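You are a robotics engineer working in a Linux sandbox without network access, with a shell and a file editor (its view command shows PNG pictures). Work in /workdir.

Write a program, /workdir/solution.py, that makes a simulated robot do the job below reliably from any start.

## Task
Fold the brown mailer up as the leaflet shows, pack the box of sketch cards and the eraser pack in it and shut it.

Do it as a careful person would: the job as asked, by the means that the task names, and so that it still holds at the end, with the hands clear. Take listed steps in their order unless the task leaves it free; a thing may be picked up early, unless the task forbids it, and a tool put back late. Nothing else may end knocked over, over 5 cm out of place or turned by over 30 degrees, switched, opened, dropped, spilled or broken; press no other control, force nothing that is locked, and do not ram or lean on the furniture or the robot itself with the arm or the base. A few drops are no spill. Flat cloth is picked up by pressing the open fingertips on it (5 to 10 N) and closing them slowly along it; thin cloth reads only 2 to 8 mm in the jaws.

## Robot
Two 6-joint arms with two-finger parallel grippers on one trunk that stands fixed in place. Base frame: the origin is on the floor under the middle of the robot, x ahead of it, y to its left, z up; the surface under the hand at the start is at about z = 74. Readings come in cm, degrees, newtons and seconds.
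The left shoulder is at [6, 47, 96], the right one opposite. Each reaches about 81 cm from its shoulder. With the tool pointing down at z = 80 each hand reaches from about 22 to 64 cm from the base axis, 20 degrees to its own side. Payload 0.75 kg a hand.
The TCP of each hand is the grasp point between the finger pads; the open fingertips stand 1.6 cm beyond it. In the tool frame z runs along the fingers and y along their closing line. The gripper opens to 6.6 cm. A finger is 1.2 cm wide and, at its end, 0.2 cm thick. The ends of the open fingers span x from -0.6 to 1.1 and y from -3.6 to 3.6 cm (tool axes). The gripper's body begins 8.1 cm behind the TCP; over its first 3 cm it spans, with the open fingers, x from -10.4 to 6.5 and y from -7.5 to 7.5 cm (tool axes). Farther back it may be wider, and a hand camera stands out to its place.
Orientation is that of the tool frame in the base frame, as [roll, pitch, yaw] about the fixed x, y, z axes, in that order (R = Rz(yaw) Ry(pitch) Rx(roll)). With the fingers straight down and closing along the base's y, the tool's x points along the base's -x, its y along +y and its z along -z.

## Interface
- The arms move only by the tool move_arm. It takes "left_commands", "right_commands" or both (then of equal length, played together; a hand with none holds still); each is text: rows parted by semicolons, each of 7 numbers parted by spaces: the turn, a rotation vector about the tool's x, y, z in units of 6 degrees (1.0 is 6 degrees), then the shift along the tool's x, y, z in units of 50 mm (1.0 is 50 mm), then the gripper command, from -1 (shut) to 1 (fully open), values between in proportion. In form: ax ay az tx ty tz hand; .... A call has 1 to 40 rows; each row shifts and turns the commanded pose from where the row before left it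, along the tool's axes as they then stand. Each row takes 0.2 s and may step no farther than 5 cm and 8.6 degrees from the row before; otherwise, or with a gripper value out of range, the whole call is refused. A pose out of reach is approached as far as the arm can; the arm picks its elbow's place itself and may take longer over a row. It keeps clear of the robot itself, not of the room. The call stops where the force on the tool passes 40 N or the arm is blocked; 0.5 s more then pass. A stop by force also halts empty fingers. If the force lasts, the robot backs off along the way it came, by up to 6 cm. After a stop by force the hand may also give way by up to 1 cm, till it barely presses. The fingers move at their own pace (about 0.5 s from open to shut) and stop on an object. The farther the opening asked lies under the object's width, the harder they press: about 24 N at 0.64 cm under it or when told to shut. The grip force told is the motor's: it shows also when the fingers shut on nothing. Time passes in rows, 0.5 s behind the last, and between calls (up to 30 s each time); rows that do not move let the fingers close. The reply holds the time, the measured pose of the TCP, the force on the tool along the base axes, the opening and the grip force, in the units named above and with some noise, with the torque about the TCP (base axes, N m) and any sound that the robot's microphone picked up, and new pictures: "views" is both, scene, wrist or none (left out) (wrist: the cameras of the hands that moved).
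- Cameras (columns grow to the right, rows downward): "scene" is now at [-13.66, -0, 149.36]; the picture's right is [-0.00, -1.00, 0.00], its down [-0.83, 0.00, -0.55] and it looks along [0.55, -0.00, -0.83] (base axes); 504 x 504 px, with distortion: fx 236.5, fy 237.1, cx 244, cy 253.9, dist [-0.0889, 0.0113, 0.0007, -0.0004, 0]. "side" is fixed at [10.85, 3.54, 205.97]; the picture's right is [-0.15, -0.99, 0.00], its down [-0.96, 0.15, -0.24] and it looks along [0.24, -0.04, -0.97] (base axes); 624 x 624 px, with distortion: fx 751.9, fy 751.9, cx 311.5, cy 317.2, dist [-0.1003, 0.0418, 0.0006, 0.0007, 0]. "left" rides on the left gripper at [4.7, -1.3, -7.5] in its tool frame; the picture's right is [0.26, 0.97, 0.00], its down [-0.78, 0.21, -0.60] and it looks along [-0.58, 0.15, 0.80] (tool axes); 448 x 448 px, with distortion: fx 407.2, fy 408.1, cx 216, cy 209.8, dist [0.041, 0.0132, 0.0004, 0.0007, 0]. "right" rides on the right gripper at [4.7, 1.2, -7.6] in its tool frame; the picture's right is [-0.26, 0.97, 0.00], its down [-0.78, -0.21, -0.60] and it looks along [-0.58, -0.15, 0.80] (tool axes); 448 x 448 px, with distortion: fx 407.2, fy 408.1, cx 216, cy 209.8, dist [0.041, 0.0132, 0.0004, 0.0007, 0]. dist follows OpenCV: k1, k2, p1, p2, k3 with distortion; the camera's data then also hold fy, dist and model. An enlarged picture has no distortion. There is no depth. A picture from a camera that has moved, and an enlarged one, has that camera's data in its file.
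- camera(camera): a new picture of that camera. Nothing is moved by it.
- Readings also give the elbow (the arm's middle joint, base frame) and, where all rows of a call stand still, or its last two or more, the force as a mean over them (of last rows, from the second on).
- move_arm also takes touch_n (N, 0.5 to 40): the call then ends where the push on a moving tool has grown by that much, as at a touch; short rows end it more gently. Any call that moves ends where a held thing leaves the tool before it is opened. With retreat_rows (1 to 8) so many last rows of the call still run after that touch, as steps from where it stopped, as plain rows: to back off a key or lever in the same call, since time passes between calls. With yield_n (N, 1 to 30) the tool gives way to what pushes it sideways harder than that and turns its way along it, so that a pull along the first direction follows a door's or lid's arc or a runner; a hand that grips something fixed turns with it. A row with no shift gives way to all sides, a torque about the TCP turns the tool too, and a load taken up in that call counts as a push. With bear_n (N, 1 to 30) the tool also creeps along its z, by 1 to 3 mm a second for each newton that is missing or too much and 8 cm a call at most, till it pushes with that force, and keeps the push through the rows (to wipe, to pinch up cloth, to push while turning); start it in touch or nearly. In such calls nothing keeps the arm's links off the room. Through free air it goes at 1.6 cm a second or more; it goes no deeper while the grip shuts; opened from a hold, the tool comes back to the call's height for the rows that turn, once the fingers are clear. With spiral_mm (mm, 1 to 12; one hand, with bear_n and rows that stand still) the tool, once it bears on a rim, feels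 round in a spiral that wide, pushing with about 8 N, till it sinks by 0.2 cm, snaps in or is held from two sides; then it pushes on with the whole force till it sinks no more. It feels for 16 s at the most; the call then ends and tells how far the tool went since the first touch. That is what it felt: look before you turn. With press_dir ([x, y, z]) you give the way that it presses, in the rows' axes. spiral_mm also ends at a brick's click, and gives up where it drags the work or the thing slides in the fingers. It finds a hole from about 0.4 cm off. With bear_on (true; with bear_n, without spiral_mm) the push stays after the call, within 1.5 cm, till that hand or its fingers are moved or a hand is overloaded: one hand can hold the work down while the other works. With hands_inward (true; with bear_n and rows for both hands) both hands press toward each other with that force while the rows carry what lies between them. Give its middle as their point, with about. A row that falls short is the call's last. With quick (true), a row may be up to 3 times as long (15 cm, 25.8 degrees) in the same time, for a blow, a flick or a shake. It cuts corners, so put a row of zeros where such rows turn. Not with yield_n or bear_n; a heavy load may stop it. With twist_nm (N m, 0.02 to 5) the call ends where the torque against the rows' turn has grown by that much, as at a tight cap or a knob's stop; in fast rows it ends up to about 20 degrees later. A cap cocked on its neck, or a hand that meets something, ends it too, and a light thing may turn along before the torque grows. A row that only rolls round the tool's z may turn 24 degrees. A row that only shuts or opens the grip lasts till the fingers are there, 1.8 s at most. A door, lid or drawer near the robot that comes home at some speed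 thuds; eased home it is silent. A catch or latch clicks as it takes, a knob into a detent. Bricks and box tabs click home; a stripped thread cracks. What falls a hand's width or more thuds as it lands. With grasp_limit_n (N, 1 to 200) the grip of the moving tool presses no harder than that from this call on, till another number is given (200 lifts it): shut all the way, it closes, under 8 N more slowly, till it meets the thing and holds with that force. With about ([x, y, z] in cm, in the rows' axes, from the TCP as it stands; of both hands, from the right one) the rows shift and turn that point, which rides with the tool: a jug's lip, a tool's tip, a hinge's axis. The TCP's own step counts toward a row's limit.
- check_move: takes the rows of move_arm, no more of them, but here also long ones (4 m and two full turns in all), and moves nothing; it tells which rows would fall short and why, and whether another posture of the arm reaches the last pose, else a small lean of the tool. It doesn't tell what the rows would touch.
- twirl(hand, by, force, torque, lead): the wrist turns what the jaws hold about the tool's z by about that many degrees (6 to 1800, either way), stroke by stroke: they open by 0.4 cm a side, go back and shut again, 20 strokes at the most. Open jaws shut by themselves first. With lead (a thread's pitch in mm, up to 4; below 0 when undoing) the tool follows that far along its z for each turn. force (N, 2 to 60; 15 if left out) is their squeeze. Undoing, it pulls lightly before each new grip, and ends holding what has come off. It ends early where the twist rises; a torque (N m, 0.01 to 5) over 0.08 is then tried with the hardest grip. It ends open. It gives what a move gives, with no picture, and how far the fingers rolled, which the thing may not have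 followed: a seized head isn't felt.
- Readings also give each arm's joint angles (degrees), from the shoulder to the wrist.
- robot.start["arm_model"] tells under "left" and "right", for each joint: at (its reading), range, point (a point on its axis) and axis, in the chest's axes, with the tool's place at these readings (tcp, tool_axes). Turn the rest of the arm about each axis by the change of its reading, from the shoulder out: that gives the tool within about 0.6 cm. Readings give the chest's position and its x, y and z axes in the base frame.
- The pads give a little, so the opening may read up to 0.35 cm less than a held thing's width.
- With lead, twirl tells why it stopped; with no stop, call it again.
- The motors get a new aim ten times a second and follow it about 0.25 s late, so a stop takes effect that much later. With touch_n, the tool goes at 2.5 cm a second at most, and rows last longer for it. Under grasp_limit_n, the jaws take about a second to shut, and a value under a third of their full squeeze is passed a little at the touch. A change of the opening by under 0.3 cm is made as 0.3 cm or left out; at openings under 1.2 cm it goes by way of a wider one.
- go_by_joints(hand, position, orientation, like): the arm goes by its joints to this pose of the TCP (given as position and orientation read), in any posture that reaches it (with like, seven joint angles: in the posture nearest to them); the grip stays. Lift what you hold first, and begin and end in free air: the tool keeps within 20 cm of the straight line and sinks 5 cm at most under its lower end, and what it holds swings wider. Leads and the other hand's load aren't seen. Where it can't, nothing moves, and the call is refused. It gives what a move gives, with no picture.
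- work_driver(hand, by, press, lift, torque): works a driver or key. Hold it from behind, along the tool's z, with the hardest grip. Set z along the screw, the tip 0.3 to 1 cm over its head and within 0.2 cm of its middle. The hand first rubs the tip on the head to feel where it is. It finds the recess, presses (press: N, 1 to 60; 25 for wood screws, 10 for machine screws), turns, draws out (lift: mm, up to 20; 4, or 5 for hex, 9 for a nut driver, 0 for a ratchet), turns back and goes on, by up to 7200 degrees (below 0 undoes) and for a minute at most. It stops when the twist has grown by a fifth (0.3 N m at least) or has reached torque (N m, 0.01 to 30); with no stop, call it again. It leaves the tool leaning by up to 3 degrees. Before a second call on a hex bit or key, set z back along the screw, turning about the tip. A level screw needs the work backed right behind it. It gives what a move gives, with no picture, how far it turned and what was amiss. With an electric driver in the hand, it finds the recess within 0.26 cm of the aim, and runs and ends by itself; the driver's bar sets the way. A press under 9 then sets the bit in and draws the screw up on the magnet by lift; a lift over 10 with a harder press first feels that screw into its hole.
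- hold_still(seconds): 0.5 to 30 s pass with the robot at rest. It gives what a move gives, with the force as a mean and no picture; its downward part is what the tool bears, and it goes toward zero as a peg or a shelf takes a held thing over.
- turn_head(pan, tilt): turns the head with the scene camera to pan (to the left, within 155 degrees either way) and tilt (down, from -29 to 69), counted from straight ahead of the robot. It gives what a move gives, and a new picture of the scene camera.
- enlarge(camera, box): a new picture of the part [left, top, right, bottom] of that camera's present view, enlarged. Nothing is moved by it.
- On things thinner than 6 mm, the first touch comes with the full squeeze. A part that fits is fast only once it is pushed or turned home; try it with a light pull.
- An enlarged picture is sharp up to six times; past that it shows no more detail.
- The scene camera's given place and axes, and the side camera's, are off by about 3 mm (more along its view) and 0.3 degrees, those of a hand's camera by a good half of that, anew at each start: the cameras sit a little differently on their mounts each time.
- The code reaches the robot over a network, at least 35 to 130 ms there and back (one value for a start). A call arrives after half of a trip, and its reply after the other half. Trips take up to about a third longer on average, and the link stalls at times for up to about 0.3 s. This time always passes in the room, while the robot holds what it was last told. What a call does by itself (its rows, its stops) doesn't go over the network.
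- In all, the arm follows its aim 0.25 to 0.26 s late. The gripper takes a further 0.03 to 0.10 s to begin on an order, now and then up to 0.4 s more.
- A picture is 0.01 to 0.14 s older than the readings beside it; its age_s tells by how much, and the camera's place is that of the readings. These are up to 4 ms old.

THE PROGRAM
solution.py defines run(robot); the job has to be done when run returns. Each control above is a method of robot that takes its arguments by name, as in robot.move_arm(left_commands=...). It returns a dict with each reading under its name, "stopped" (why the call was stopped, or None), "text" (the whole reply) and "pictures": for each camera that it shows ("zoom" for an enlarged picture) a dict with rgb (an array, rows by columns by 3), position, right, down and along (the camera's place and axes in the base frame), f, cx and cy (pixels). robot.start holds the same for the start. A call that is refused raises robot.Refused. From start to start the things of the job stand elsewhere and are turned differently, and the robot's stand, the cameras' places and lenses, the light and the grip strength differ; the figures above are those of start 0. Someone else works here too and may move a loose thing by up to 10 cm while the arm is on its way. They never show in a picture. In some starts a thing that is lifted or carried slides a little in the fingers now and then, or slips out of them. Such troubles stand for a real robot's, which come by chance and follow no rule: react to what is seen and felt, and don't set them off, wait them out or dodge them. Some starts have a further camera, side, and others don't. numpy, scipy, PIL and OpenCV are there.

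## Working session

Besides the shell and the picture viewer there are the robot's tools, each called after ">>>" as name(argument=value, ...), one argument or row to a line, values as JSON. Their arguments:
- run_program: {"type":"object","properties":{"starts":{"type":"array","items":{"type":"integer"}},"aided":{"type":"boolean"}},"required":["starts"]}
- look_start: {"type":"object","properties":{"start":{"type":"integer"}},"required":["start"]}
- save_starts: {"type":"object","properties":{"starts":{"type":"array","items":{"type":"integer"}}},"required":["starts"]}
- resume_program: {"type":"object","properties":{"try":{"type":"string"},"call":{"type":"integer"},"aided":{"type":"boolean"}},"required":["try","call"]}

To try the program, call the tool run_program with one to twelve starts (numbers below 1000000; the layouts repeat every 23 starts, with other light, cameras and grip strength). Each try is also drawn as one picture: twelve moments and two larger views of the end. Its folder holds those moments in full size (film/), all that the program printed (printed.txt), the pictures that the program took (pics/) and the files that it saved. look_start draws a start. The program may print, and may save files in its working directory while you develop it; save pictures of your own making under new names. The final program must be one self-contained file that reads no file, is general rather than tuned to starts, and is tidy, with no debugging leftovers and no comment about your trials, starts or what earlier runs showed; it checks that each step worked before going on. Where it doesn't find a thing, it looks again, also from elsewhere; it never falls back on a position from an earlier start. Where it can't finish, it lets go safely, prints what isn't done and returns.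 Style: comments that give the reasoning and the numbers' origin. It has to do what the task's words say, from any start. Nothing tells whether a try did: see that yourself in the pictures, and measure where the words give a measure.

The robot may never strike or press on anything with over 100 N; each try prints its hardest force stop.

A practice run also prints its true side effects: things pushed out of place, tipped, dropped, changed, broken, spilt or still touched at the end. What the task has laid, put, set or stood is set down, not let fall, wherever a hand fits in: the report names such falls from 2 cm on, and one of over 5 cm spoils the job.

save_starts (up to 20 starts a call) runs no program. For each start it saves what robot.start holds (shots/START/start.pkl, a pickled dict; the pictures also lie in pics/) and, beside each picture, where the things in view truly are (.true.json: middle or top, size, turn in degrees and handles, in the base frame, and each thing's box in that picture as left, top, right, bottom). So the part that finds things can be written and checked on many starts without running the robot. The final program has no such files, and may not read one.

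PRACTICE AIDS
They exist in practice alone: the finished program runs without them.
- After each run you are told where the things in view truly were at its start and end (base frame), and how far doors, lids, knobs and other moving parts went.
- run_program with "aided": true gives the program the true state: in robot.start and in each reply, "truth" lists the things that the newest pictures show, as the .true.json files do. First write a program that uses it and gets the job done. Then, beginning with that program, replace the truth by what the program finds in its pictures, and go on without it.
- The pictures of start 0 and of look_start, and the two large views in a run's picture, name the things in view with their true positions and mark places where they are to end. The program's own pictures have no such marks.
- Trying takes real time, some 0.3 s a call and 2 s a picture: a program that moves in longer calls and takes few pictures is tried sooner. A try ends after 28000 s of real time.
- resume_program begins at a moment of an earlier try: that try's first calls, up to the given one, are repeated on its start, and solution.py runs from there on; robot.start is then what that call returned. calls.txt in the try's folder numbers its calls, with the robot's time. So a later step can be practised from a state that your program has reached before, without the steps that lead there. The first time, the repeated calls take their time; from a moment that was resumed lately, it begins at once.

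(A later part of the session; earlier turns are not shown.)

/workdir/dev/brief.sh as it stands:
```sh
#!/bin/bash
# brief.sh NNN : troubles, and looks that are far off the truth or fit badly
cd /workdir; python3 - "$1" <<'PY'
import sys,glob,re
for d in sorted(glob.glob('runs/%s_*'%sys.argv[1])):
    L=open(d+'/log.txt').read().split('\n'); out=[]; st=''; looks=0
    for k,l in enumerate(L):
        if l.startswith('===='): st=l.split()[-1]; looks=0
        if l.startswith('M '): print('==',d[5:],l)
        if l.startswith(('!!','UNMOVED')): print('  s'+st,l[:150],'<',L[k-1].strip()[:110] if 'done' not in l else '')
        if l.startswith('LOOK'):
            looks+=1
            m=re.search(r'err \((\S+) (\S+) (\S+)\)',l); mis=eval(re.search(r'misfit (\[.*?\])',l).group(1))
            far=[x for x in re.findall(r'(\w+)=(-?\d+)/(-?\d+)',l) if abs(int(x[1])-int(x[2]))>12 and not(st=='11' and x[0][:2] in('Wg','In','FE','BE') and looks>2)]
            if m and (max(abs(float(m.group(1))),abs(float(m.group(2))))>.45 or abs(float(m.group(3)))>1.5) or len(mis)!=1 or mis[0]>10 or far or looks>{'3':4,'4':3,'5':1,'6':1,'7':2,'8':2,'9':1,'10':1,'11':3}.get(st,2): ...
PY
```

>>> run_program(
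  starts=[52,75,76,77,79,92,93,96],
  aided=true,
)

```text
start 52: the program ran to its end; ended at 919 s after 341 calls; force stops 0; side effects: none; picture: runs/087_start52/film.png
truly, at the start (base frame, cm): brown mailer middle [33.8, -2.0, 74.1], turned -107.0 degrees; box of sketch cards middle [48.8, -25.0, 74.9], turned -50.0 degrees; brown mailer inside top [34.2, -2.1, 74.3], turned -107.0 degrees; eraser pack middle [29.8, 25.6, 74.9], turned 105.0 degrees; brown mailer right outer wall middle [30.4, -13.5, 74.1], turned to -0.0 degrees (shut 90.0, open 0.0); brown mailer left outer wall middle [37.3, 9.5, 74.1], turned to -0.0 degrees (shut 90.0, open 0.0); brown mailer left front ear middle [29.1, 11.5, 74.1], turned to -0.0 degrees (shut 90.0, open 0.0); brown mailer right wall top middle [29.5, -16.3, 74.1], turned to 0.0 degrees (shut 90.0, open 0.0); brown mailer left wall top middle [38.1, 12.4, 74.1], turned to 0.0 degrees (shut 90.0, open 0.0); brown mailer right back ear middle [38.6, -15.5, 74.1], turned to 0.0 degrees (shut 90.0, open 0.0); brown mailer left inner wall middle [39.0, 15.2, 74.1], turned to 0.0 degrees (shut 90.0, open 0.0); brown mailer right inner wall middle [28.7, -19.1, 74.1], turned to 0.0 degrees (shut 90.0, open 0.0); brown mailer right front ear middle [22.4, -10.7, 74.1], turned to -0.0 degrees (shut 90.0, open 0.0); brown mailer back wall middle [42.0, -4.4, 74.1], turned to -0.0 degrees (shut 90.0, open 0.0); brown mailer left back ear middle [45.2, 6.7, 74.1], turned to 0.0 degrees (shut 90.0, open 0.0); brown mailer front wall middle [25.7, 0.5, 74.1], turned to 0.0 degrees (shut 90.0, open 0.0)
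truly, at the end (base frame, cm): brown mailer middle [47.6, -1.1, 74.1], turned -89.0 degrees; box of sketch cards middle [48.0, -3.6, 75.2], turned 1.0 degrees; eraser pack middle [47.6, 2.5, 75.2], turned 0.0 degrees; board clip middle [45.8, 39.5, 77.9], turned -90.0 degrees; stump cup middle [34.0, 46.0, 77.0], turned -80.0 degrees; drawing board middle [53.0, 43.5, 82.2], turned -90.0 degrees; brown mailer right wall top middle [47.7, -10.1, 79.5], turned to 87.4 degrees (shut 90.0, open 0.0); brown mailer right front ear middle [44.4, -10.1, 76.7], turned to 89.5 degrees (shut 90.0, open 0.0); board clip middle [45.8, 47.5, 77.9], turned -90.0 degrees; brown mailer left wall top middle [47.5, 8.0, 79.5], turned to 88.0 degrees (shut 90.0, open 0.0); brown mailer right outer wall middle [47.7, -10.4, 76.8], turned to 89.5 degrees (shut 90.0, open 0.0); brown mailer right lid wing middle [47.7, -9.3, 77.3], turned to 88.8 degrees (shut 90.0, open 0.0); brown mailer right inner wall middle [47.7, -9.7, 76.9], turned to 91.9 degrees (shut 90.0, open 0.0); brown mailer left front ear middle [44.2, 7.9, 76.7], turned to 89.5 degrees (shut 90.0, open 0.0); board holder middle [49.0, 43.5, 76.0], turned -90.0 degrees; brown mailer left outer wall middle [47.5, 8.3, 76.8], turned to 89.5 degrees (shut 90.0, open 0.0)
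truly, parts that move: brown mailer right outer wall turns from 90 (shut) to 0 (open) degrees: -0 at the start, -0 to 90.5 on the way, 89.5 at the end; brown mailer left outer wall turns from 90 (shut) to 0 (open) degrees: -0 at the start, -0 to 90.5 on the way, 89.5 at the end; brown mailer left front ear turns from 90 (shut) to 0 (open) degrees: -0 at the start, -46.1 to 172 on the way, 89.5 at the end; brown mailer right wall top turns from 90 (shut) to 0 (open) degrees: 0 at the start, 0 to 98.9 on the way, 87.4 at the end; brown mailer left wall top turns from 90 (shut) to 0 (open) degrees: 0 at the start, 0 to 99 on the way, 88 at the end; brown mailer right back ear turns from 90 (shut) to 0 (open) degrees: 0 at the start, -46.6 to 172 on the way, 89.5 at the end; brown mailer left inner wall turns from 90 (shut) to 0 (open) degrees: 0 at the start, 0 to 112.8 on the way, 91.5 at the end; brown mailer right inner wall turns from 90 (shut) to 0 (open) degrees: 0 at the start, 0 to 115.1 on the way, 91.9 at the end
Looking again, as a finger came down on the eraser pack.
all done, t=919

start 75: the program ran to its end; ended at 913 s after 339 calls; force stops 0; side effects: none; picture: runs/087_start75/film.png
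truly, at the start (base frame, cm): brown mailer middle [33.8, -2.0, 74.1], turned -107.0 degrees; box of sketch cards middle [48.8, -25.0, 74.9], turned -50.0 degrees; brown mailer inside top [34.2, -2.1, 74.3], turned -107.0 degrees; eraser pack middle [29.8, 25.6, 74.9], turned 105.0 degrees; brown mailer right back ear middle [38.6, -15.5, 74.1], turned to 0.0 degrees (shut 90.0, open 0.0); brown mailer right lid wing middle [47.3, -16.6, 74.1], turned to 0.0 degrees (shut 90.0, open 0.0); brown mailer right inner wall middle [28.7, -19.2, 74.1], turned to 0.0 degrees (shut 90.0, open 0.0); brown mailer right wall top middle [29.5, -16.3, 74.1], turned to 0.0 degrees (shut 90.0, open 0.0); brown mailer right outer wall middle [30.4, -13.5, 74.1], turned to -0.0 degrees (shut 90.0, open 0.0); brown mailer back wall middle [42.0, -4.4, 74.1], turned to -0.0 degrees (shut 90.0, open 0.0); brown mailer lid middle [50.1, -6.8, 74.1], turned to -0.0 degrees (shut 90.0, open 0.0); brown mailer left front ear middle [29.1, 11.5, 74.1], turned to -0.0 degrees (shut 90.0, open 0.0); brown mailer left wall top middle [38.1, 12.4, 74.1], turned to 0.0 degrees (shut 90.0, open 0.0); brown mailer left outer wall middle [37.3, 9.5, 74.1], turned to -0.0 degrees (shut 90.0, open 0.0); brown mailer left inner wall middle [39.0, 15.2, 74.1], turned to 0.0 degrees (shut 90.0, open 0.0); brown mailer right front ear middle [22.4, -10.7, 74.1], turned to -0.0 degrees (shut 90.0, open 0.0)
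truly, at the end (base frame, cm): brown mailer middle [47.8, -1.2, 74.1], turned -90.0 degrees; box of sketch cards middle [48.5, -3.8, 75.2], turned 0.0 degrees; brown mailer inside top [48.2, -1.2, 74.3], turned -90.0 degrees; eraser pack middle [47.9, 2.6, 75.2], turned -1.0 degrees; board clip middle [45.8, 39.5, 77.9], turned -90.0 degrees; stump cup middle [34.0, 46.0, 77.0], turned -80.0 degrees; drawing board middle [53.0, 43.5, 82.2], turned -90.0 degrees; brown mailer right wall top middle [47.8, -10.2, 79.5], turned to 87.7 degrees (shut 90.0, open 0.0); brown mailer right front ear middle [44.4, -10.2, 76.7], turned to 89.5 degrees (shut 90.0, open 0.0); board clip middle [45.8, 47.5, 77.9], turned -90.0 degrees; brown mailer left wall top middle [47.9, 7.8, 79.5], turned to 88.3 degrees (shut 90.0, open 0.0); brown mailer right outer wall middle [47.8, -10.5, 76.8], turned to 89.5 degrees (shut 90.0, open 0.0); brown mailer right lid wing middle [47.8, -9.4, 77.3], turned to 88.8 degrees (shut 90.0, open 0.0); brown mailer right inner wall middle [47.8, -9.8, 76.9], turned to 91.5 degrees (shut 90.0, open 0.0); brown mailer left front ear middle [44.5, 7.8, 76.7], turned to 89.5 degrees (shut 90.0, open 0.0); board holder middle [49.0, 43.5, 76.0], turned -90.0 degrees
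truly, parts that move: brown mailer right back ear turns from 90 (shut) to 0 (open) degrees: 0 at the start, -47.7 to 172 on the way, 89.5 at the end; brown mailer right lid wing turns from 90 (shut) to 0 (open) degrees: 0 at the start, 0 to 88.8 on the way, 88.8 at the end; brown mailer right inner wall turns from 90 (shut) to 0 (open) degrees: 0 at the start, 0 to 110.9 on the way, 91.5 at the end; brown mailer right wall top turns from 90 (shut) to 0 (open) degrees: 0 at the start, 0 to 99.3 on the way, 87.7 at the end; brown mailer right outer wall turns from 90 (shut) to 0 (open) degrees: -0 at the start, -0 to 90.5 on the way, 89.5 at the end; brown mailer back wall turns from 90 (shut) to 0 (open) degrees: -0 at the start, -0 to 153.5 on the way, 90.8 at the end; brown mailer lid turns from 90 (shut) to 0 (open) degrees: -0 at the start, -0.6 to 91.5 on the way, 91.5 at the end; brown mailer left front ear turns from 90 (shut) to 0 (open) degrees: -0 at the start, -45.9 to 172 on the way, 89.5 at the end
Looking again, as the box of sketch cards is not where it was seen.
all done, t=913

start 76: the program ran to its end; ended at 953 s after 358 calls; force stops 0; side effects: none; picture: runs/087_start76/film.png
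truly, at the start (base frame, cm): brown mailer middle [32.3, 4.0, 74.1], turned -87.0 degrees; box of sketch cards middle [35.5, -26.8, 74.9], turned 113.0 degrees; brown mailer inside top [32.7, 4.1, 74.3], turned -87.0 degrees; eraser pack middle [50.0, 33.9, 74.9], turned 5.0 degrees; brown mailer right inner wall middle [33.3, -13.9, 74.1], turned to 0.0 degrees (shut 90.0, open 0.0); brown mailer right wall top middle [33.2, -10.9, 74.1], turned to 0.0 degrees (shut 90.0, open 0.0); brown mailer right back ear middle [41.4, -7.1, 74.1], turned to 0.0 degrees (shut 90.0, open 0.0); brown mailer right outer wall middle [33.0, -7.9, 74.1], turned to -0.0 degrees (shut 90.0, open 0.0); brown mailer left inner wall middle [31.3, 21.9, 74.1], turned to 0.0 degrees (shut 90.0, open 0.0); brown mailer right lid wing middle [50.0, -5.1, 74.1], turned to 0.0 degrees (shut 90.0, open 0.0); brown mailer left wall top middle [31.5, 19.0, 74.1], turned to 0.0 degrees (shut 90.0, open 0.0); brown mailer right front ear middle [24.6, -8.0, 74.1], turned to -0.0 degrees (shut 90.0, open 0.0); brown mailer left back ear middle [40.1, 16.1, 74.1], turned to 0.0 degrees (shut 90.0, open 0.0); brown mailer left outer wall middle [31.6, 16.0, 74.1], turned to -0.0 degrees (shut 90.0, open 0.0); board clip middle [40.8, 44.5, 77.9], turned -90.0 degrees; brown mailer back wall middle [40.9, 4.5, 74.1], turned to -0.0 degrees (shut 90.0, open 0.0)
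truly, at the end (base frame, cm): brown mailer middle [48.6, -1.6, 74.1], turned -89.0 degrees; box of sketch cards middle [49.4, -4.2, 75.2], turned 2.0 degrees; brown mailer inside top [49.0, -1.6, 74.3], turned -89.0 degrees; eraser pack middle [48.0, 1.9, 75.2], turned 2.0 degrees; board clip middle [40.8, 44.5, 77.9], turned -90.0 degrees; drawing board middle [48.0, 48.5, 82.2], turned -90.0 degrees; brown mailer right wall top middle [48.9, -10.6, 79.5], turned to 87.6 degrees (shut 90.0, open 0.0); brown mailer right front ear middle [45.5, -10.7, 76.7], turned to 89.5 degrees (shut 90.0, open 0.0); brown mailer left wall top middle [48.4, 7.4, 79.5], turned to 87.7 degrees (shut 90.0, open 0.0); stump cup middle [29.0, 51.0, 77.0], turned -80.0 degrees; brown mailer right outer wall middle [48.9, -10.9, 76.8], turned to 89.5 degrees (shut 90.0, open 0.0); brown mailer right lid wing middle [48.8, -9.8, 77.3], turned to 88.8 degrees (shut 90.0, open 0.0); brown mailer left front ear middle [45.1, 7.3, 76.7], turned to 89.5 degrees (shut 90.0, open 0.0); brown mailer right inner wall middle [48.8, -10.2, 76.9], turned to 91.6 degrees (shut 90.0, open 0.0); board clip middle [40.8, 52.5, 77.9], turned -90.0 degrees; board holder middle [44.0, 48.5, 76.0], turned -90.0 degrees
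truly, parts that move: brown mailer right inner wall turns from 90 (shut) to 0 (open) degrees: 0 at the start, 0 to 112.4 on the way, 91.6 at the end; brown mailer right wall top turns from 90 (shut) to 0 (open) degrees: 0 at the start, 0 to 99.4 on the way, 87.6 at the end; brown mailer right back ear turns from 90 (shut) to 0 (open) degrees: 0 at the start, -48.2 to 172 on the way, 89.5 at the end; brown mailer right outer wall turns from 90 (shut) to 0 (open) degrees: -0 at the start, -0 to 90.5 on the way, 89.5 at the end; brown mailer left inner wall turns from 90 (shut) to 0 (open) degrees: 0 at the start, -0.1 to 112.4 on the way, 91.6 at the end; brown mailer right lid wing turns from 90 (shut) to 0 (open) degrees: 0 at the start, -3.6 to 88.8 on the way, 88.8 at the end; brown mailer left wall top turns from 90 (shut) to 0 (open) degrees: 0 at the start, 0 to 98.9 on the way, 87.7 at the end; brown mailer right front ear turns from 90 (shut) to 0 (open) degrees: -0 at the start, -45.5 to 172 on the way, 89.5 at the end
Looking again, as a move was cut short: stopped in row 5 (right hand): the held thing left the tool; the commanded pose is now the measured one.
all done, t=953

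start 77: the program ran to its end; ended at 881 s after 323 calls; force stops 0; side effects: none; picture: runs/087_start77/film.png
truly, at the start (base frame, cm): brown mailer middle [34.0, 1.2, 74.1], turned -102.0 degrees; box of sketch cards middle [45.2, -25.2, 74.9], turned 77.0 degrees; brown mailer inside top [34.4, 1.2, 74.3], turned -102.0 degrees; eraser pack middle [51.1, 20.3, 74.9], turned -157.0 degrees; brown mailer right back ear middle [39.9, -11.9, 74.1], turned to 0.0 degrees (shut 90.0, open 0.0); brown mailer right lid wing middle [48.6, -12.2, 74.1], turned to 0.0 degrees (shut 90.0, open 0.0); brown mailer right inner wall middle [30.3, -16.3, 74.1], turned to 0.0 degrees (shut 90.0, open 0.0); brown mailer right wall top middle [30.9, -13.4, 74.1], turned to 0.0 degrees (shut 90.0, open 0.0); brown mailer right outer wall middle [31.5, -10.5, 74.1], turned to -0.0 degrees (shut 90.0, open 0.0); brown mailer back wall middle [42.4, -0.6, 74.1], turned to -0.0 degrees (shut 90.0, open 0.0); brown mailer lid middle [50.6, -2.3, 74.1], turned to -0.0 degrees (shut 90.0, open 0.0); brown mailer right front ear middle [23.4, -8.3, 74.1], turned to -0.0 degrees (shut 90.0, open 0.0); brown mailer left outer wall middle [36.5, 13.0, 74.1], turned to -0.0 degrees (shut 90.0, open 0.0); brown mailer left front ear middle [28.2, 14.3, 74.1], turned to -0.0 degrees (shut 90.0, open 0.0); brown mailer left wall top middle [37.2, 15.9, 74.1], turned to 0.0 degrees (shut 90.0, open 0.0); brown mailer left inner wall middle [37.8, 18.8, 74.1], turned to 0.0 degrees (shut 90.0, open 0.0)
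truly, at the end (base frame, cm): brown mailer middle [47.9, -1.6, 74.1], turned -90.0 degrees; box of sketch cards middle [48.9, -4.1, 75.2], turned 179.0 degrees; brown mailer inside top [48.3, -1.6, 74.3], turned -90.0 degrees; eraser pack middle [48.1, 2.0, 75.2], turned 179.0 degrees; board clip middle [45.8, 39.5, 77.9], turned -90.0 degrees; stump cup middle [34.0, 46.0, 77.0], turned -80.0 degrees; drawing board middle [53.0, 43.5, 82.2], turned -90.0 degrees; brown mailer right wall top middle [47.9, -10.7, 79.5], turned to 87.7 degrees (shut 90.0, open 0.0); board clip middle [45.8, 47.5, 77.9], turned -90.0 degrees; brown mailer left wall top middle [48.0, 7.4, 79.5], turned to 88.3 degrees (shut 90.0, open 0.0); brown mailer right front ear middle [44.5, -10.6, 76.7], turned to 89.5 degrees (shut 90.0, open 0.0); brown mailer left front ear middle [44.6, 7.4, 76.7], turned to 89.7 degrees (shut 90.0, open 0.0); brown mailer right outer wall middle [47.9, -11.0, 76.8], turned to 89.5 degrees (shut 90.0, open 0.0); brown mailer right lid wing middle [47.8, -9.9, 77.4], turned to 88.7 degrees (shut 90.0, open 0.0); board holder middle [49.0, 43.5, 76.0], turned -90.0 degrees; brown mailer right inner wall middle [47.9, -10.3, 76.9], turned to 91.6 degrees (shut 90.0, open 0.0)
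truly, parts that move: brown mailer right back ear turns from 90 (shut) to 0 (open) degrees: 0 at the start, -47.4 to 172 on the way, 89.5 at the end; brown mailer right lid wing turns from 90 (shut) to 0 (open) degrees: 0 at the start, 0 to 88.7 on the way, 88.7 at the end; brown mailer right inner wall turns from 90 (shut) to 0 (open) degrees: 0 at the start, 0 to 111.7 on the way, 91.6 at the end; brown mailer right wall top turns from 90 (shut) to 0 (open) degrees: 0 at the start, 0 to 99.4 on the way, 87.7 at the end; brown mailer right outer wall turns from 90 (shut) to 0 (open) degrees: -0 at the start, -0 to 90.5 on the way, 89.5 at the end; brown mailer back wall turns from 90 (shut) to 0 (open) degrees: -0 at the start, -0 to 153.6 on the way, 91.4 at the end; brown mailer lid turns from 90 (shut) to 0 (open) degrees: -0 at the start, -0.9 to 89.8 on the way, 89.8 at the end; brown mailer right front ear turns from 90 (shut) to 0 (open) degrees: -0 at the start, -46 to 172 on the way, 89.5 at the end
all done, t=881

start 79: the program ran to its end; ended at 919 s after 333 calls; force stops 0; side effects: none; picture: runs/087_start79/film.png
truly, at the start (base frame, cm): brown mailer middle [31.1, 2.7, 74.1], turned -88.0 degrees; box of sketch cards middle [44.0, -31.3, 74.9], turned -50.0 degrees; brown mailer inside top [31.5, 2.8, 74.3], turned -88.0 degrees; eraser pack middle [53.5, 23.2, 74.9], turned 83.0 degrees; brown mailer right inner wall middle [31.6, -15.2, 74.1], turned to 0.0 degrees (shut 90.0, open 0.0); brown mailer right wall top middle [31.6, -12.2, 74.1], turned to 0.0 degrees (shut 90.0, open 0.0); brown mailer left outer wall middle [30.8, 14.7, 74.1], turned to -0.0 degrees (shut 90.0, open 0.0); brown mailer left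 wall top middle [30.7, 17.7, 74.1], turned to 0.0 degrees (shut 90.0, open 0.0); brown mailer right outer wall middle [31.5, -9.2, 74.1], turned to -0.0 degrees (shut 90.0, open 0.0); brown mailer left inner wall middle [30.6, 20.7, 74.1], turned to 0.0 degrees (shut 90.0, open 0.0); brown mailer left back ear middle [39.2, 14.6, 74.1], turned to 0.0 degrees (shut 90.0, open 0.0); brown mailer left front ear middle [22.4, 14.1, 74.1], turned to -0.0 degrees (shut 90.0, open 0.0); brown mailer right front ear middle [23.0, -9.1, 74.1], turned to -0.0 degrees (shut 90.0, open 0.0); brown mailer right back ear middle [39.9, -8.6, 74.1], turned to 0.0 degrees (shut 90.0, open 0.0); brown mailer back wall middle [39.7, 3.0, 74.1], turned to -0.0 degrees (shut 90.0, open 0.0); brown mailer front wall middle [22.6, 2.5, 74.1], turned to 0.0 degrees (shut 90.0, open 0.0)
truly, at the end (base frame, cm): brown mailer middle [48.7, -1.4, 74.1], turned -88.0 degrees; box of sketch cards middle [49.4, -4.2, 75.2], turned 2.0 degrees; eraser pack middle [48.4, 2.3, 75.2], turned 2.0 degrees; board clip middle [45.8, 44.5, 77.9], turned -90.0 degrees; brown mailer right wall top middle [49.0, -10.4, 79.5], turned to 87.4 degrees (shut 90.0, open 0.0); brown mailer right front ear middle [45.7, -10.5, 76.7], turned to 89.5 degrees (shut 90.0, open 0.0); brown mailer left wall top middle [48.4, 7.6, 79.5], turned to 87.8 degrees (shut 90.0, open 0.0); stump cup middle [34.0, 51.0, 77.0], turned -80.0 degrees; brown mailer left front ear middle [45.1, 7.5, 76.7], turned to 89.5 degrees (shut 90.0, open 0.0); drawing board middle [53.0, 48.5, 82.2], turned -90.0 degrees; brown mailer right lid wing middle [48.9, -9.7, 77.4], turned to 88.7 degrees (shut 90.0, open 0.0); brown mailer right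 outer wall middle [49.0, -10.8, 76.8], turned to 89.5 degrees (shut 90.0, open 0.0); brown mailer right inner wall middle [49.0, -10.0, 76.9], turned to 91.8 degrees (shut 90.0, open 0.0); brown mailer left outer wall middle [48.4, 7.9, 76.8], turned to 89.5 degrees (shut 90.0, open 0.0); brown mailer left lid wing middle [48.3, 6.8, 77.4], turned to 88.3 degrees (shut 90.0, open 0.0); brown mailer left inner wall middle [48.4, 7.2, 76.9], turned to 91.8 degrees (shut 90.0, open 0.0)
truly, parts that move: brown mailer right inner wall turns from 90 (shut) to 0 (open) degrees: 0 at the start, 0 to 114.1 on the way, 91.8 at the end; brown mailer right wall top turns from 90 (shut) to 0 (open) degrees: 0 at the start, 0 to 99.4 on the way, 87.4 at the end; brown mailer left outer wall turns from 90 (shut) to 0 (open) degrees: -0 at the start, -0.1 to 90.5 on the way, 89.5 at the end; brown mailer left wall top turns from 90 (shut) to 0 (open) degrees: 0 at the start, 0 to 99.1 on the way, 87.8 at the end; brown mailer right outer wall turns from 90 (shut) to 0 (open) degrees: -0 at the start, -0 to 90.5 on the way, 89.5 at the end; brown mailer left inner wall turns from 90 (shut) to 0 (open) degrees: 0 at the start, 0 to 114 on the way, 91.8 at the end; brown mailer left back ear turns from 90 (shut) to 0 (open) degrees: 0 at the start, -47.9 to 172 on the way, 89.5 at the end; brown mailer left front ear turns from 90 (shut) to 0 (open) degrees: -0 at the start, -46 to 172 on the way, 89.5 at the end
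Looking again, as the box of sketch cards is not where it was seen.
all done, t=919

start 92: the program ran to its end; ended at 917 s after 329 calls; force stops 0; side effects: none; picture: runs/087_start92/film.png
truly, at the start (base frame, cm): brown mailer middle [31.8, -3.1, 74.1], turned -107.0 degrees; box of sketch cards middle [51.7, -25.3, 74.9], turned 31.0 degrees; brown mailer inside top [32.2, -3.2, 74.3], turned -107.0 degrees; eraser pack middle [53.6, 14.7, 74.9], turned -160.0 degrees; brown mailer right lid wing middle [45.3, -17.8, 74.1], turned to 0.0 degrees (shut 90.0, open 0.0); brown mailer right back ear middle [36.5, -16.7, 74.1], turned to 0.0 degrees (shut 90.0, open 0.0); brown mailer left front ear middle [27.1, 10.4, 74.1], turned to -0.0 degrees (shut 90.0, open 0.0); brown mailer left outer wall middle [35.3, 8.4, 74.1], turned to -0.0 degrees (shut 90.0, open 0.0); brown mailer front wall middle [23.6, -0.7, 74.1], turned to 0.0 degrees (shut 90.0, open 0.0); brown mailer left wall top middle [36.1, 11.2, 74.1], turned to 0.0 degrees (shut 90.0, open 0.0); brown mailer right inner wall middle [26.6, -20.3, 74.1], turned to 0.0 degrees (shut 90.0, open 0.0); brown mailer right wall top middle [27.5, -17.5, 74.1], turned to 0.0 degrees (shut 90.0, open 0.0); brown mailer left inner wall middle [37.0, 14.0, 74.1], turned to 0.0 degrees (shut 90.0, open 0.0); brown mailer right outer wall middle [28.3, -14.6, 74.1], turned to -0.0 degrees (shut 90.0, open 0.0); brown mailer lid middle [48.0, -8.0, 74.1], turned to -0.0 degrees (shut 90.0, open 0.0); brown mailer left back ear middle [43.2, 5.5, 74.1], turned to 0.0 degrees (shut 90.0, open 0.0)
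truly, at the end (base frame, cm): brown mailer middle [47.8, -1.1, 74.1], turned -89.0 degrees; box of sketch cards middle [48.4, -3.8, 75.2], turned 1.0 degrees; brown mailer inside top [48.2, -1.1, 74.3], turned -89.0 degrees; eraser pack middle [47.4, 2.5, 75.2], turned 0.0 degrees; board clip middle [45.8, 34.5, 77.9], turned -90.0 degrees; stump cup middle [34.0, 41.0, 77.0], turned -80.0 degrees; drawing board middle [53.0, 38.5, 82.2], turned -90.0 degrees; board clip middle [45.8, 42.5, 77.9], turned -90.0 degrees; brown mailer right wall top middle [47.9, -10.2, 79.5], turned to 86.6 degrees (shut 90.0, open 0.0); brown mailer right front ear middle [44.6, -10.2, 76.7], turned to 89.5 degrees (shut 90.0, open 0.0); board holder middle [49.0, 38.5, 76.0], turned -90.0 degrees; brown mailer left wall top middle [47.7, 7.9, 79.5], turned to 80.8 degrees (shut 90.0, open 0.0); brown mailer right outer wall middle [47.9, -10.5, 76.8], turned to 89.5 degrees (shut 90.0, open 0.0); brown mailer right lid wing middle [47.9, -9.4, 77.3], turned to 88.8 degrees (shut 90.0, open 0.0); brown mailer right inner wall middle [47.9, -9.8, 76.9], turned to 92.7 degrees (shut 90.0, open 0.0); brown mailer left front ear middle [44.4, 7.8, 76.7], turned to 89.5 degrees (shut 90.0, open 0.0)
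truly, parts that move: brown mailer right lid wing turns from 90 (shut) to 0 (open) degrees: 0 at the start, -3.2 to 88.8 on the way, 88.8 at the end; brown mailer right back ear turns from 90 (shut) to 0 (open) degrees: 0 at the start, -47.8 to 172 on the way, 89.5 at the end; brown mailer left front ear turns from 90 (shut) to 0 (open) degrees: -0 at the start, -45.9 to 172 on the way, 89.5 at the end; brown mailer left outer wall turns from 90 (shut) to 0 (open) degrees: -0 at the start, -0 to 90.5 on the way, 89.9 at the end; brown mailer front wall turns from 90 (shut) to 0 (open) degrees: 0 at the start, 0 to 153.7 on the way, 89.4 at the end; brown mailer left wall top turns from 90 (shut) to 0 (open) degrees: 0 at the start, 0 to 98.5 on the way, 80.8 at the end; brown mailer right inner wall turns from 90 (shut) to 0 (open) degrees: 0 at the start, 0 to 111.4 on the way, 92.7 at the end; brown mailer right wall top turns from 90 (shut) to 0 (open) degrees: 0 at the start, 0 to 99.3 on the way, 86.6 at the end
all done, t=917

start 93: the program ran to its end; ended at 927 s after 337 calls; force stops 0; side effects: none; picture: runs/087_start93/film.png
truly, at the start (base frame, cm): brown mailer middle [39.2, -14.4, 74.1], turned -89.0 degrees; box of sketch cards middle [54.5, -30.6, 74.9], turned 164.0 degrees; brown mailer inside top [39.6, -14.4, 74.3], turned -89.0 degrees; eraser pack middle [55.5, 4.5, 74.9], turned -156.0 degrees; brown mailer left wall top middle [38.9, 0.6, 74.1], turned to 0.0 degrees (shut 90.0, open 0.0); brown mailer left inner wall middle [38.8, 3.5, 74.1], turned to 0.0 degrees (shut 90.0, open 0.0); brown mailer left outer wall middle [38.9, -2.4, 74.1], turned to -0.0 degrees (shut 90.0, open 0.0); brown mailer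 left front ear middle [30.5, -3.1, 74.1], turned to -0.0 degrees (shut 90.0, open 0.0); brown mailer left back ear middle [47.4, -2.6, 74.1], turned to 0.0 degrees (shut 90.0, open 0.0); brown mailer front wall middle [30.7, -14.6, 74.1], turned to 0.0 degrees (shut 90.0, open 0.0); brown mailer back wall middle [47.8, -14.2, 74.1], turned to -0.0 degrees (shut 90.0, open 0.0); brown mailer left lid wing middle [56.1, -3.9, 74.1], turned to 0.0 degrees (shut 90.0, open 0.0); brown mailer right front ear middle [31.1, -26.2, 74.1], turned to -0.0 degrees (shut 90.0, open 0.0); brown mailer right outer wall middle [39.5, -26.4, 74.1], turned to -0.0 degrees (shut 90.0, open 0.0); brown mailer right wall top middle [39.6, -29.4, 74.1], turned to 0.0 degrees (shut 90.0, open 0.0); brown mailer right inner wall middle [39.7, -32.3, 74.1], turned to 0.0 degrees (shut 90.0, open 0.0)
truly, at the end (base frame, cm): brown mailer middle [47.6, -2.2, 74.1], turned -90.0 degrees; box of sketch cards middle [48.0, -4.9, 75.2], turned -179.0 degrees; brown mailer inside top [48.0, -2.2, 74.3], turned -90.0 degrees; eraser pack middle [47.2, 1.5, 75.2], turned 180.0 degrees; stump cup middle [34.0, 36.0, 77.0], turned -80.0 degrees; board clip middle [45.8, 29.5, 77.9], turned -90.0 degrees; drawing board middle [53.0, 33.5, 82.2], turned -90.0 degrees; board clip middle [45.8, 37.5, 77.9], turned -90.0 degrees; board holder middle [49.0, 33.5, 76.0], turned -90.0 degrees; brown mailer right wall top middle [47.6, -11.2, 79.5], turned to 87.7 degrees (shut 90.0, open 0.0); brown mailer right front ear middle [44.3, -11.2, 76.7], turned to 89.5 degrees (shut 90.0, open 0.0); brown mailer left wall top middle [47.6, 6.9, 79.5], turned to 87.2 degrees (shut 90.0, open 0.0); brown mailer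 right outer wall middle [47.6, -11.5, 76.8], turned to 89.5 degrees (shut 90.0, open 0.0); brown mailer right lid wing middle [47.6, -10.4, 77.3], turned to 88.8 degrees (shut 90.0, open 0.0); brown mailer left front ear middle [44.2, 6.8, 76.7], turned to 89.5 degrees (shut 90.0, open 0.0); brown mailer right inner wall middle [47.6, -10.8, 76.9], turned to 91.5 degrees (shut 90.0, open 0.0)
truly, parts that move: brown mailer left wall top turns from 90 (shut) to 0 (open) degrees: 0 at the start, 0 to 98.8 on the way, 87.2 at the end; brown mailer left inner wall turns from 90 (shut) to 0 (open) degrees: 0 at the start, 0 to 115.1 on the way, 92.2 at the end; brown mailer left outer wall turns from 90 (shut) to 0 (open) degrees: -0 at the start, -0 to 90.6 on the way, 89.5 at the end; brown mailer left front ear turns from 90 (shut) to 0 (open) degrees: -0 at the start, -47 to 172 on the way, 89.5 at the end; brown mailer left back ear turns from 90 (shut) to 0 (open) degrees: 0 at the start, -47.5 to 172 on the way, 89.5 at the end; brown mailer front wall turns from 90 (shut) to 0 (open) degrees: 0 at the start, 0 to 153.8 on the way, 89.4 at the end; brown mailer back wall turns from 90 (shut) to 0 (open) degrees: -0 at the start, -0 to 153.9 on the way, 90.8 at the end; brown mailer left lid wing turns from 90 (shut) to 0 (open) degrees: 0 at the start, 0 to 88.6 on the way, 88.6 at the end
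all done, t=927

start 96: the program ran to its end; ended at 1011 s after 377 calls; force stops 0; side effects: none; picture: runs/087_start96/film.png
truly, at the start (base frame, cm): brown mailer middle [35.9, -5.5, 74.1], turned -121.0 degrees; box of sketch cards middle [50.4, -34.3, 74.9], turned 160.0 degrees; brown mailer inside top [36.2, -5.7, 74.3], turned -121.0 degrees; eraser pack middle [63.7, 12.1, 74.9], turned 114.0 degrees; pencil ledge middle [31.5, 58.0, 75.1], turned -90.0 degrees; easel base middle [45.5, 60.0, 75.0], turned -90.0 degrees; cross rail middle [37.5, 84.5, 76.2], turned -90.0 degrees; easel side middle [52.5, 80.5, 82.1], turned -90.0 degrees; cross rail middle [42.5, 84.5, 76.2], turned -90.0 degrees; brown mailer right back ear middle [37.2, -19.8, 74.1], turned to 0.0 degrees (shut 90.0, open 0.0); slotted rack middle [47.5, 84.5, 74.9], turned -90.0 degrees; brown mailer right outer wall middle [29.8, -15.8, 74.1], turned to -0.0 degrees (shut 90.0, open 0.0); brown mailer right wall top middle [28.3, -18.4, 74.1], turned to 0.0 degrees (shut 90.0, open 0.0); brown mailer right lid wing middle [45.4, -22.9, 74.1], turned to 0.0 degrees (shut 90.0, open 0.0); brown mailer right inner wall middle [26.8, -20.9, 74.1], turned to 0.0 degrees (shut 90.0, open 0.0); brown mailer back wall middle [43.3, -9.9, 74.1], turned to -0.0 degrees (shut 90.0, open 0.0)
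truly, at the end (base frame, cm): brown mailer middle [48.5, -1.7, 74.1], turned -91.0 degrees; box of sketch cards middle [49.2, -4.5, 75.2], turned 179.0 degrees; brown mailer inside top [48.9, -1.7, 74.3], turned -91.0 degrees; eraser pack middle [48.9, 2.1, 75.2], turned -1.0 degrees; stump cup middle [39.0, 36.0, 77.0], turned -80.0 degrees; board clip middle [50.8, 29.5, 77.9], turned -90.0 degrees; board clip middle [50.8, 37.5, 77.9], turned -90.0 degrees; drawing board middle [58.0, 33.5, 82.2], turned -90.0 degrees; brown mailer right wall top middle [48.4, -10.7, 79.5], turned to 87.8 degrees (shut 90.0, open 0.0); brown mailer right front ear middle [45.1, -10.7, 76.7], turned to 89.5 degrees (shut 90.0, open 0.0); brown mailer left wall top middle [48.6, 7.3, 79.5], turned to 87.7 degrees (shut 90.0, open 0.0); brown mailer right outer wall middle [48.4, -11.1, 76.8], turned to 89.5 degrees (shut 90.0, open 0.0); brown mailer left front ear middle [45.3, 7.3, 76.7], turned to 89.5 degrees (shut 90.0, open 0.0); brown mailer right lid wing middle [48.4, -10.0, 77.3], turned to 88.8 degrees (shut 90.0, open 0.0); brown mailer right inner wall middle [48.4, -10.4, 76.9], turned to 91.5 degrees (shut 90.0, open 0.0); board holder middle [54.0, 33.5, 76.0], turned -90.0 degrees
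truly, parts that move: brown mailer right back ear turns from 90 (shut) to 0 (open) degrees: 0 at the start, -47.3 to 172 on the way, 89.5 at the end; brown mailer right outer wall turns from 90 (shut) to 0 (open) degrees: -0 at the start, -0 to 90.5 on the way, 89.5 at the end; brown mailer right wall top turns from 90 (shut) to 0 (open) degrees: 0 at the start, 0 to 99.4 on the way, 87.8 at the end; brown mailer right lid wing turns from 90 (shut) to 0 (open) degrees: 0 at the start, 0 to 88.8 on the way, 88.8 at the end; brown mailer right inner wall turns from 90 (shut) to 0 (open) degrees: 0 at the start, 0 to 110.8 on the way, 91.5 at the end; brown mailer back wall turns from 90 (shut) to 0 (open) degrees: -0 at the start, -0 to 153.4 on the way, 90.8 at the end; brown mailer left front ear turns from 90 (shut) to 0 (open) degrees: -0 at the start, -45.8 to 172 on the way, 89.5 at the end; brown mailer right front ear turns from 90 (shut) to 0 (open) degrees: -0 at the start, -46 to 172 on the way, 89.5 at the end
Looking again, as a step did not work in 4 tries.
all done, t=1011
```

```bash
cd /workdir; dev/brief.sh 087
```

```text
== 087_start52 M (33.97 -2.18 -16.9) easel 44.0 33.4 leaflet 64.0 table 22.4
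  s10 !! Looking again, as a finger came down on the eraser pack. < #276 pick:1704<pack | l -14.3 32.2 1.8 lag -0.3 0.1 -1.0 F -8 5 34 o6.46
  s10 LOOK #297 t762 (40.55 -0.67 -2.7) err (-0.19 -0.03 0.0) tilt 0 misfit [0.3] 
  s11 !! all done, t=919 < 
== 087_start75 M (34.02 -2.10 -16.9) easel 44.0 33.8 leaflet 64.4 table 22.4
  s9 !! Looking again, as the box of sketch cards is not where it was seen. < >> taken
  s9 LOOK #277 t723 (40.04 -0.37 -1.7) err (-0.16 0.05 -0.2) tilt 0 misfit [0.0] 
  s11 !! all done, t=913 < 
== 087_start76 M (31.66 4.09 3.5) easel 37.6 39.0 leaflet 61.2 table 21.6
  s4 UNMOVED? true (39.58 -0.40 0.3) taken (39.15 -0.10 -0.1) < #120 come:934<hold | l -0.9 0.9 1.2 lag -0.1 0.1 0.3 F 1 0 1 o6.55
  s9 !! Looking again, as a move was cut short: stopped in row 5 (right hand): the held thing left the tool; the commanded pose is now the measured one. < #259 pack:1803<pack_item | r 7.9 -32.6 2.2 lag 0.0 0.0 0.0 F -0 -0 -1 o3.46
  s9 LOOK #281 t730 (40.04 -0.23 -2.6) err (-0.18 -0.05 -0.1) tilt 0 misfit [0.0] 
  s9 LOOK #296 t763 (40.04 -0.23 -2.6) err (-0.18 -0.05 -0.1) tilt 0 misfit [0.0] 
  s11 !! all done, t=953 < 
== 087_start77 M (34.13 1.28 -11.7) easel 43.2 33.8 leaflet 64.0 table 22.4
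  s11 LOOK #304 t814 (47.61 -1.47 -0.1) err (-0.20 0.00 -0.4) tilt 0 misfit [0.1] lid=29 tuck=61/44 Wgl=80 Wgr=81/78
  s11 !! all done, t=881 < 
== 087_start79 M (31.16 2.68 1.5) easel 43.6 39.0 leaflet 65.2 table 22.4
  s9 !! Looking again, as the box of sketch cards is not where it was seen. < >> taken
  s9 LOOK #269 t716 (40.00 0.02 -0.8) err (-0.19 -0.05 0.2) tilt 0 misfit [0.3] 
  s11 LOOK #314 t852 (47.61 -1.61 0.0) err (-0.25 -0.04 -0.1) tilt 0 misfit [0.0] lid=29 tuck=66/46 Wgl=80 Wgr=80
  s11 !! all done, t=919 < 
== 087_start92 M (31.85 -3.23 -17.1) easel 43.6 28.6 leaflet 64.4 table 22.4
  s11 !! all done, t=917 < 
== 087_start93 M (39.54 -13.80 1.8) easel 43.2 24.6 leaflet 67.2 table 24.4
  s11 !! all done, t=927 < 
== 087_start96 M (35.84 -5.23 -30.2) easel 48.0 24.2 leaflet 69.2 table 23.6
  s3 !! Looking again, as a step did not work in 4 tries. < LOOK #91 t178 (35.18 -5.21 -5.2) err (0.00 0.02 -0.0) tilt 0 misfit [1.5]
  s3 LOOK #93 t182 (35.18 -5.21 -5.4) err (0.00 0.02 -0.1) tilt 0 misfit [2.5] back=0 BEl=-1 BEr=0
  s3 LOOK #100 t198 (35.10 -5.08 -4.5) err (0.05 0.04 -0.1) tilt 0 misfit [1.4] 
  s3 LOOK #108 t212 (34.78 -5.25 -3.3) err (0.01 0.07 -0.2) tilt 0 misfit [1.4] 
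  s3 LOOK #132 t292 (34.94 -5.02 -5.8) err (0.01 0.03 -0.2) tilt 0 misfit [0.4] back=75 BEl=0 BEr=6
  s3 LOOK #140 t312 (35.75 -5.32 -0.5) err (-0.01 -0.01 -0.2) tilt 0 misfit [0.4] tuck=5/-0
  s3 LOOK #151 t355 (35.64 -5.47 -0.8) err (0.01 0.05 -0.2) tilt 0 misfit [2.7] back=93 BEl=-18 BEr=-18
  s11 !! all done, t=1011 < 
```

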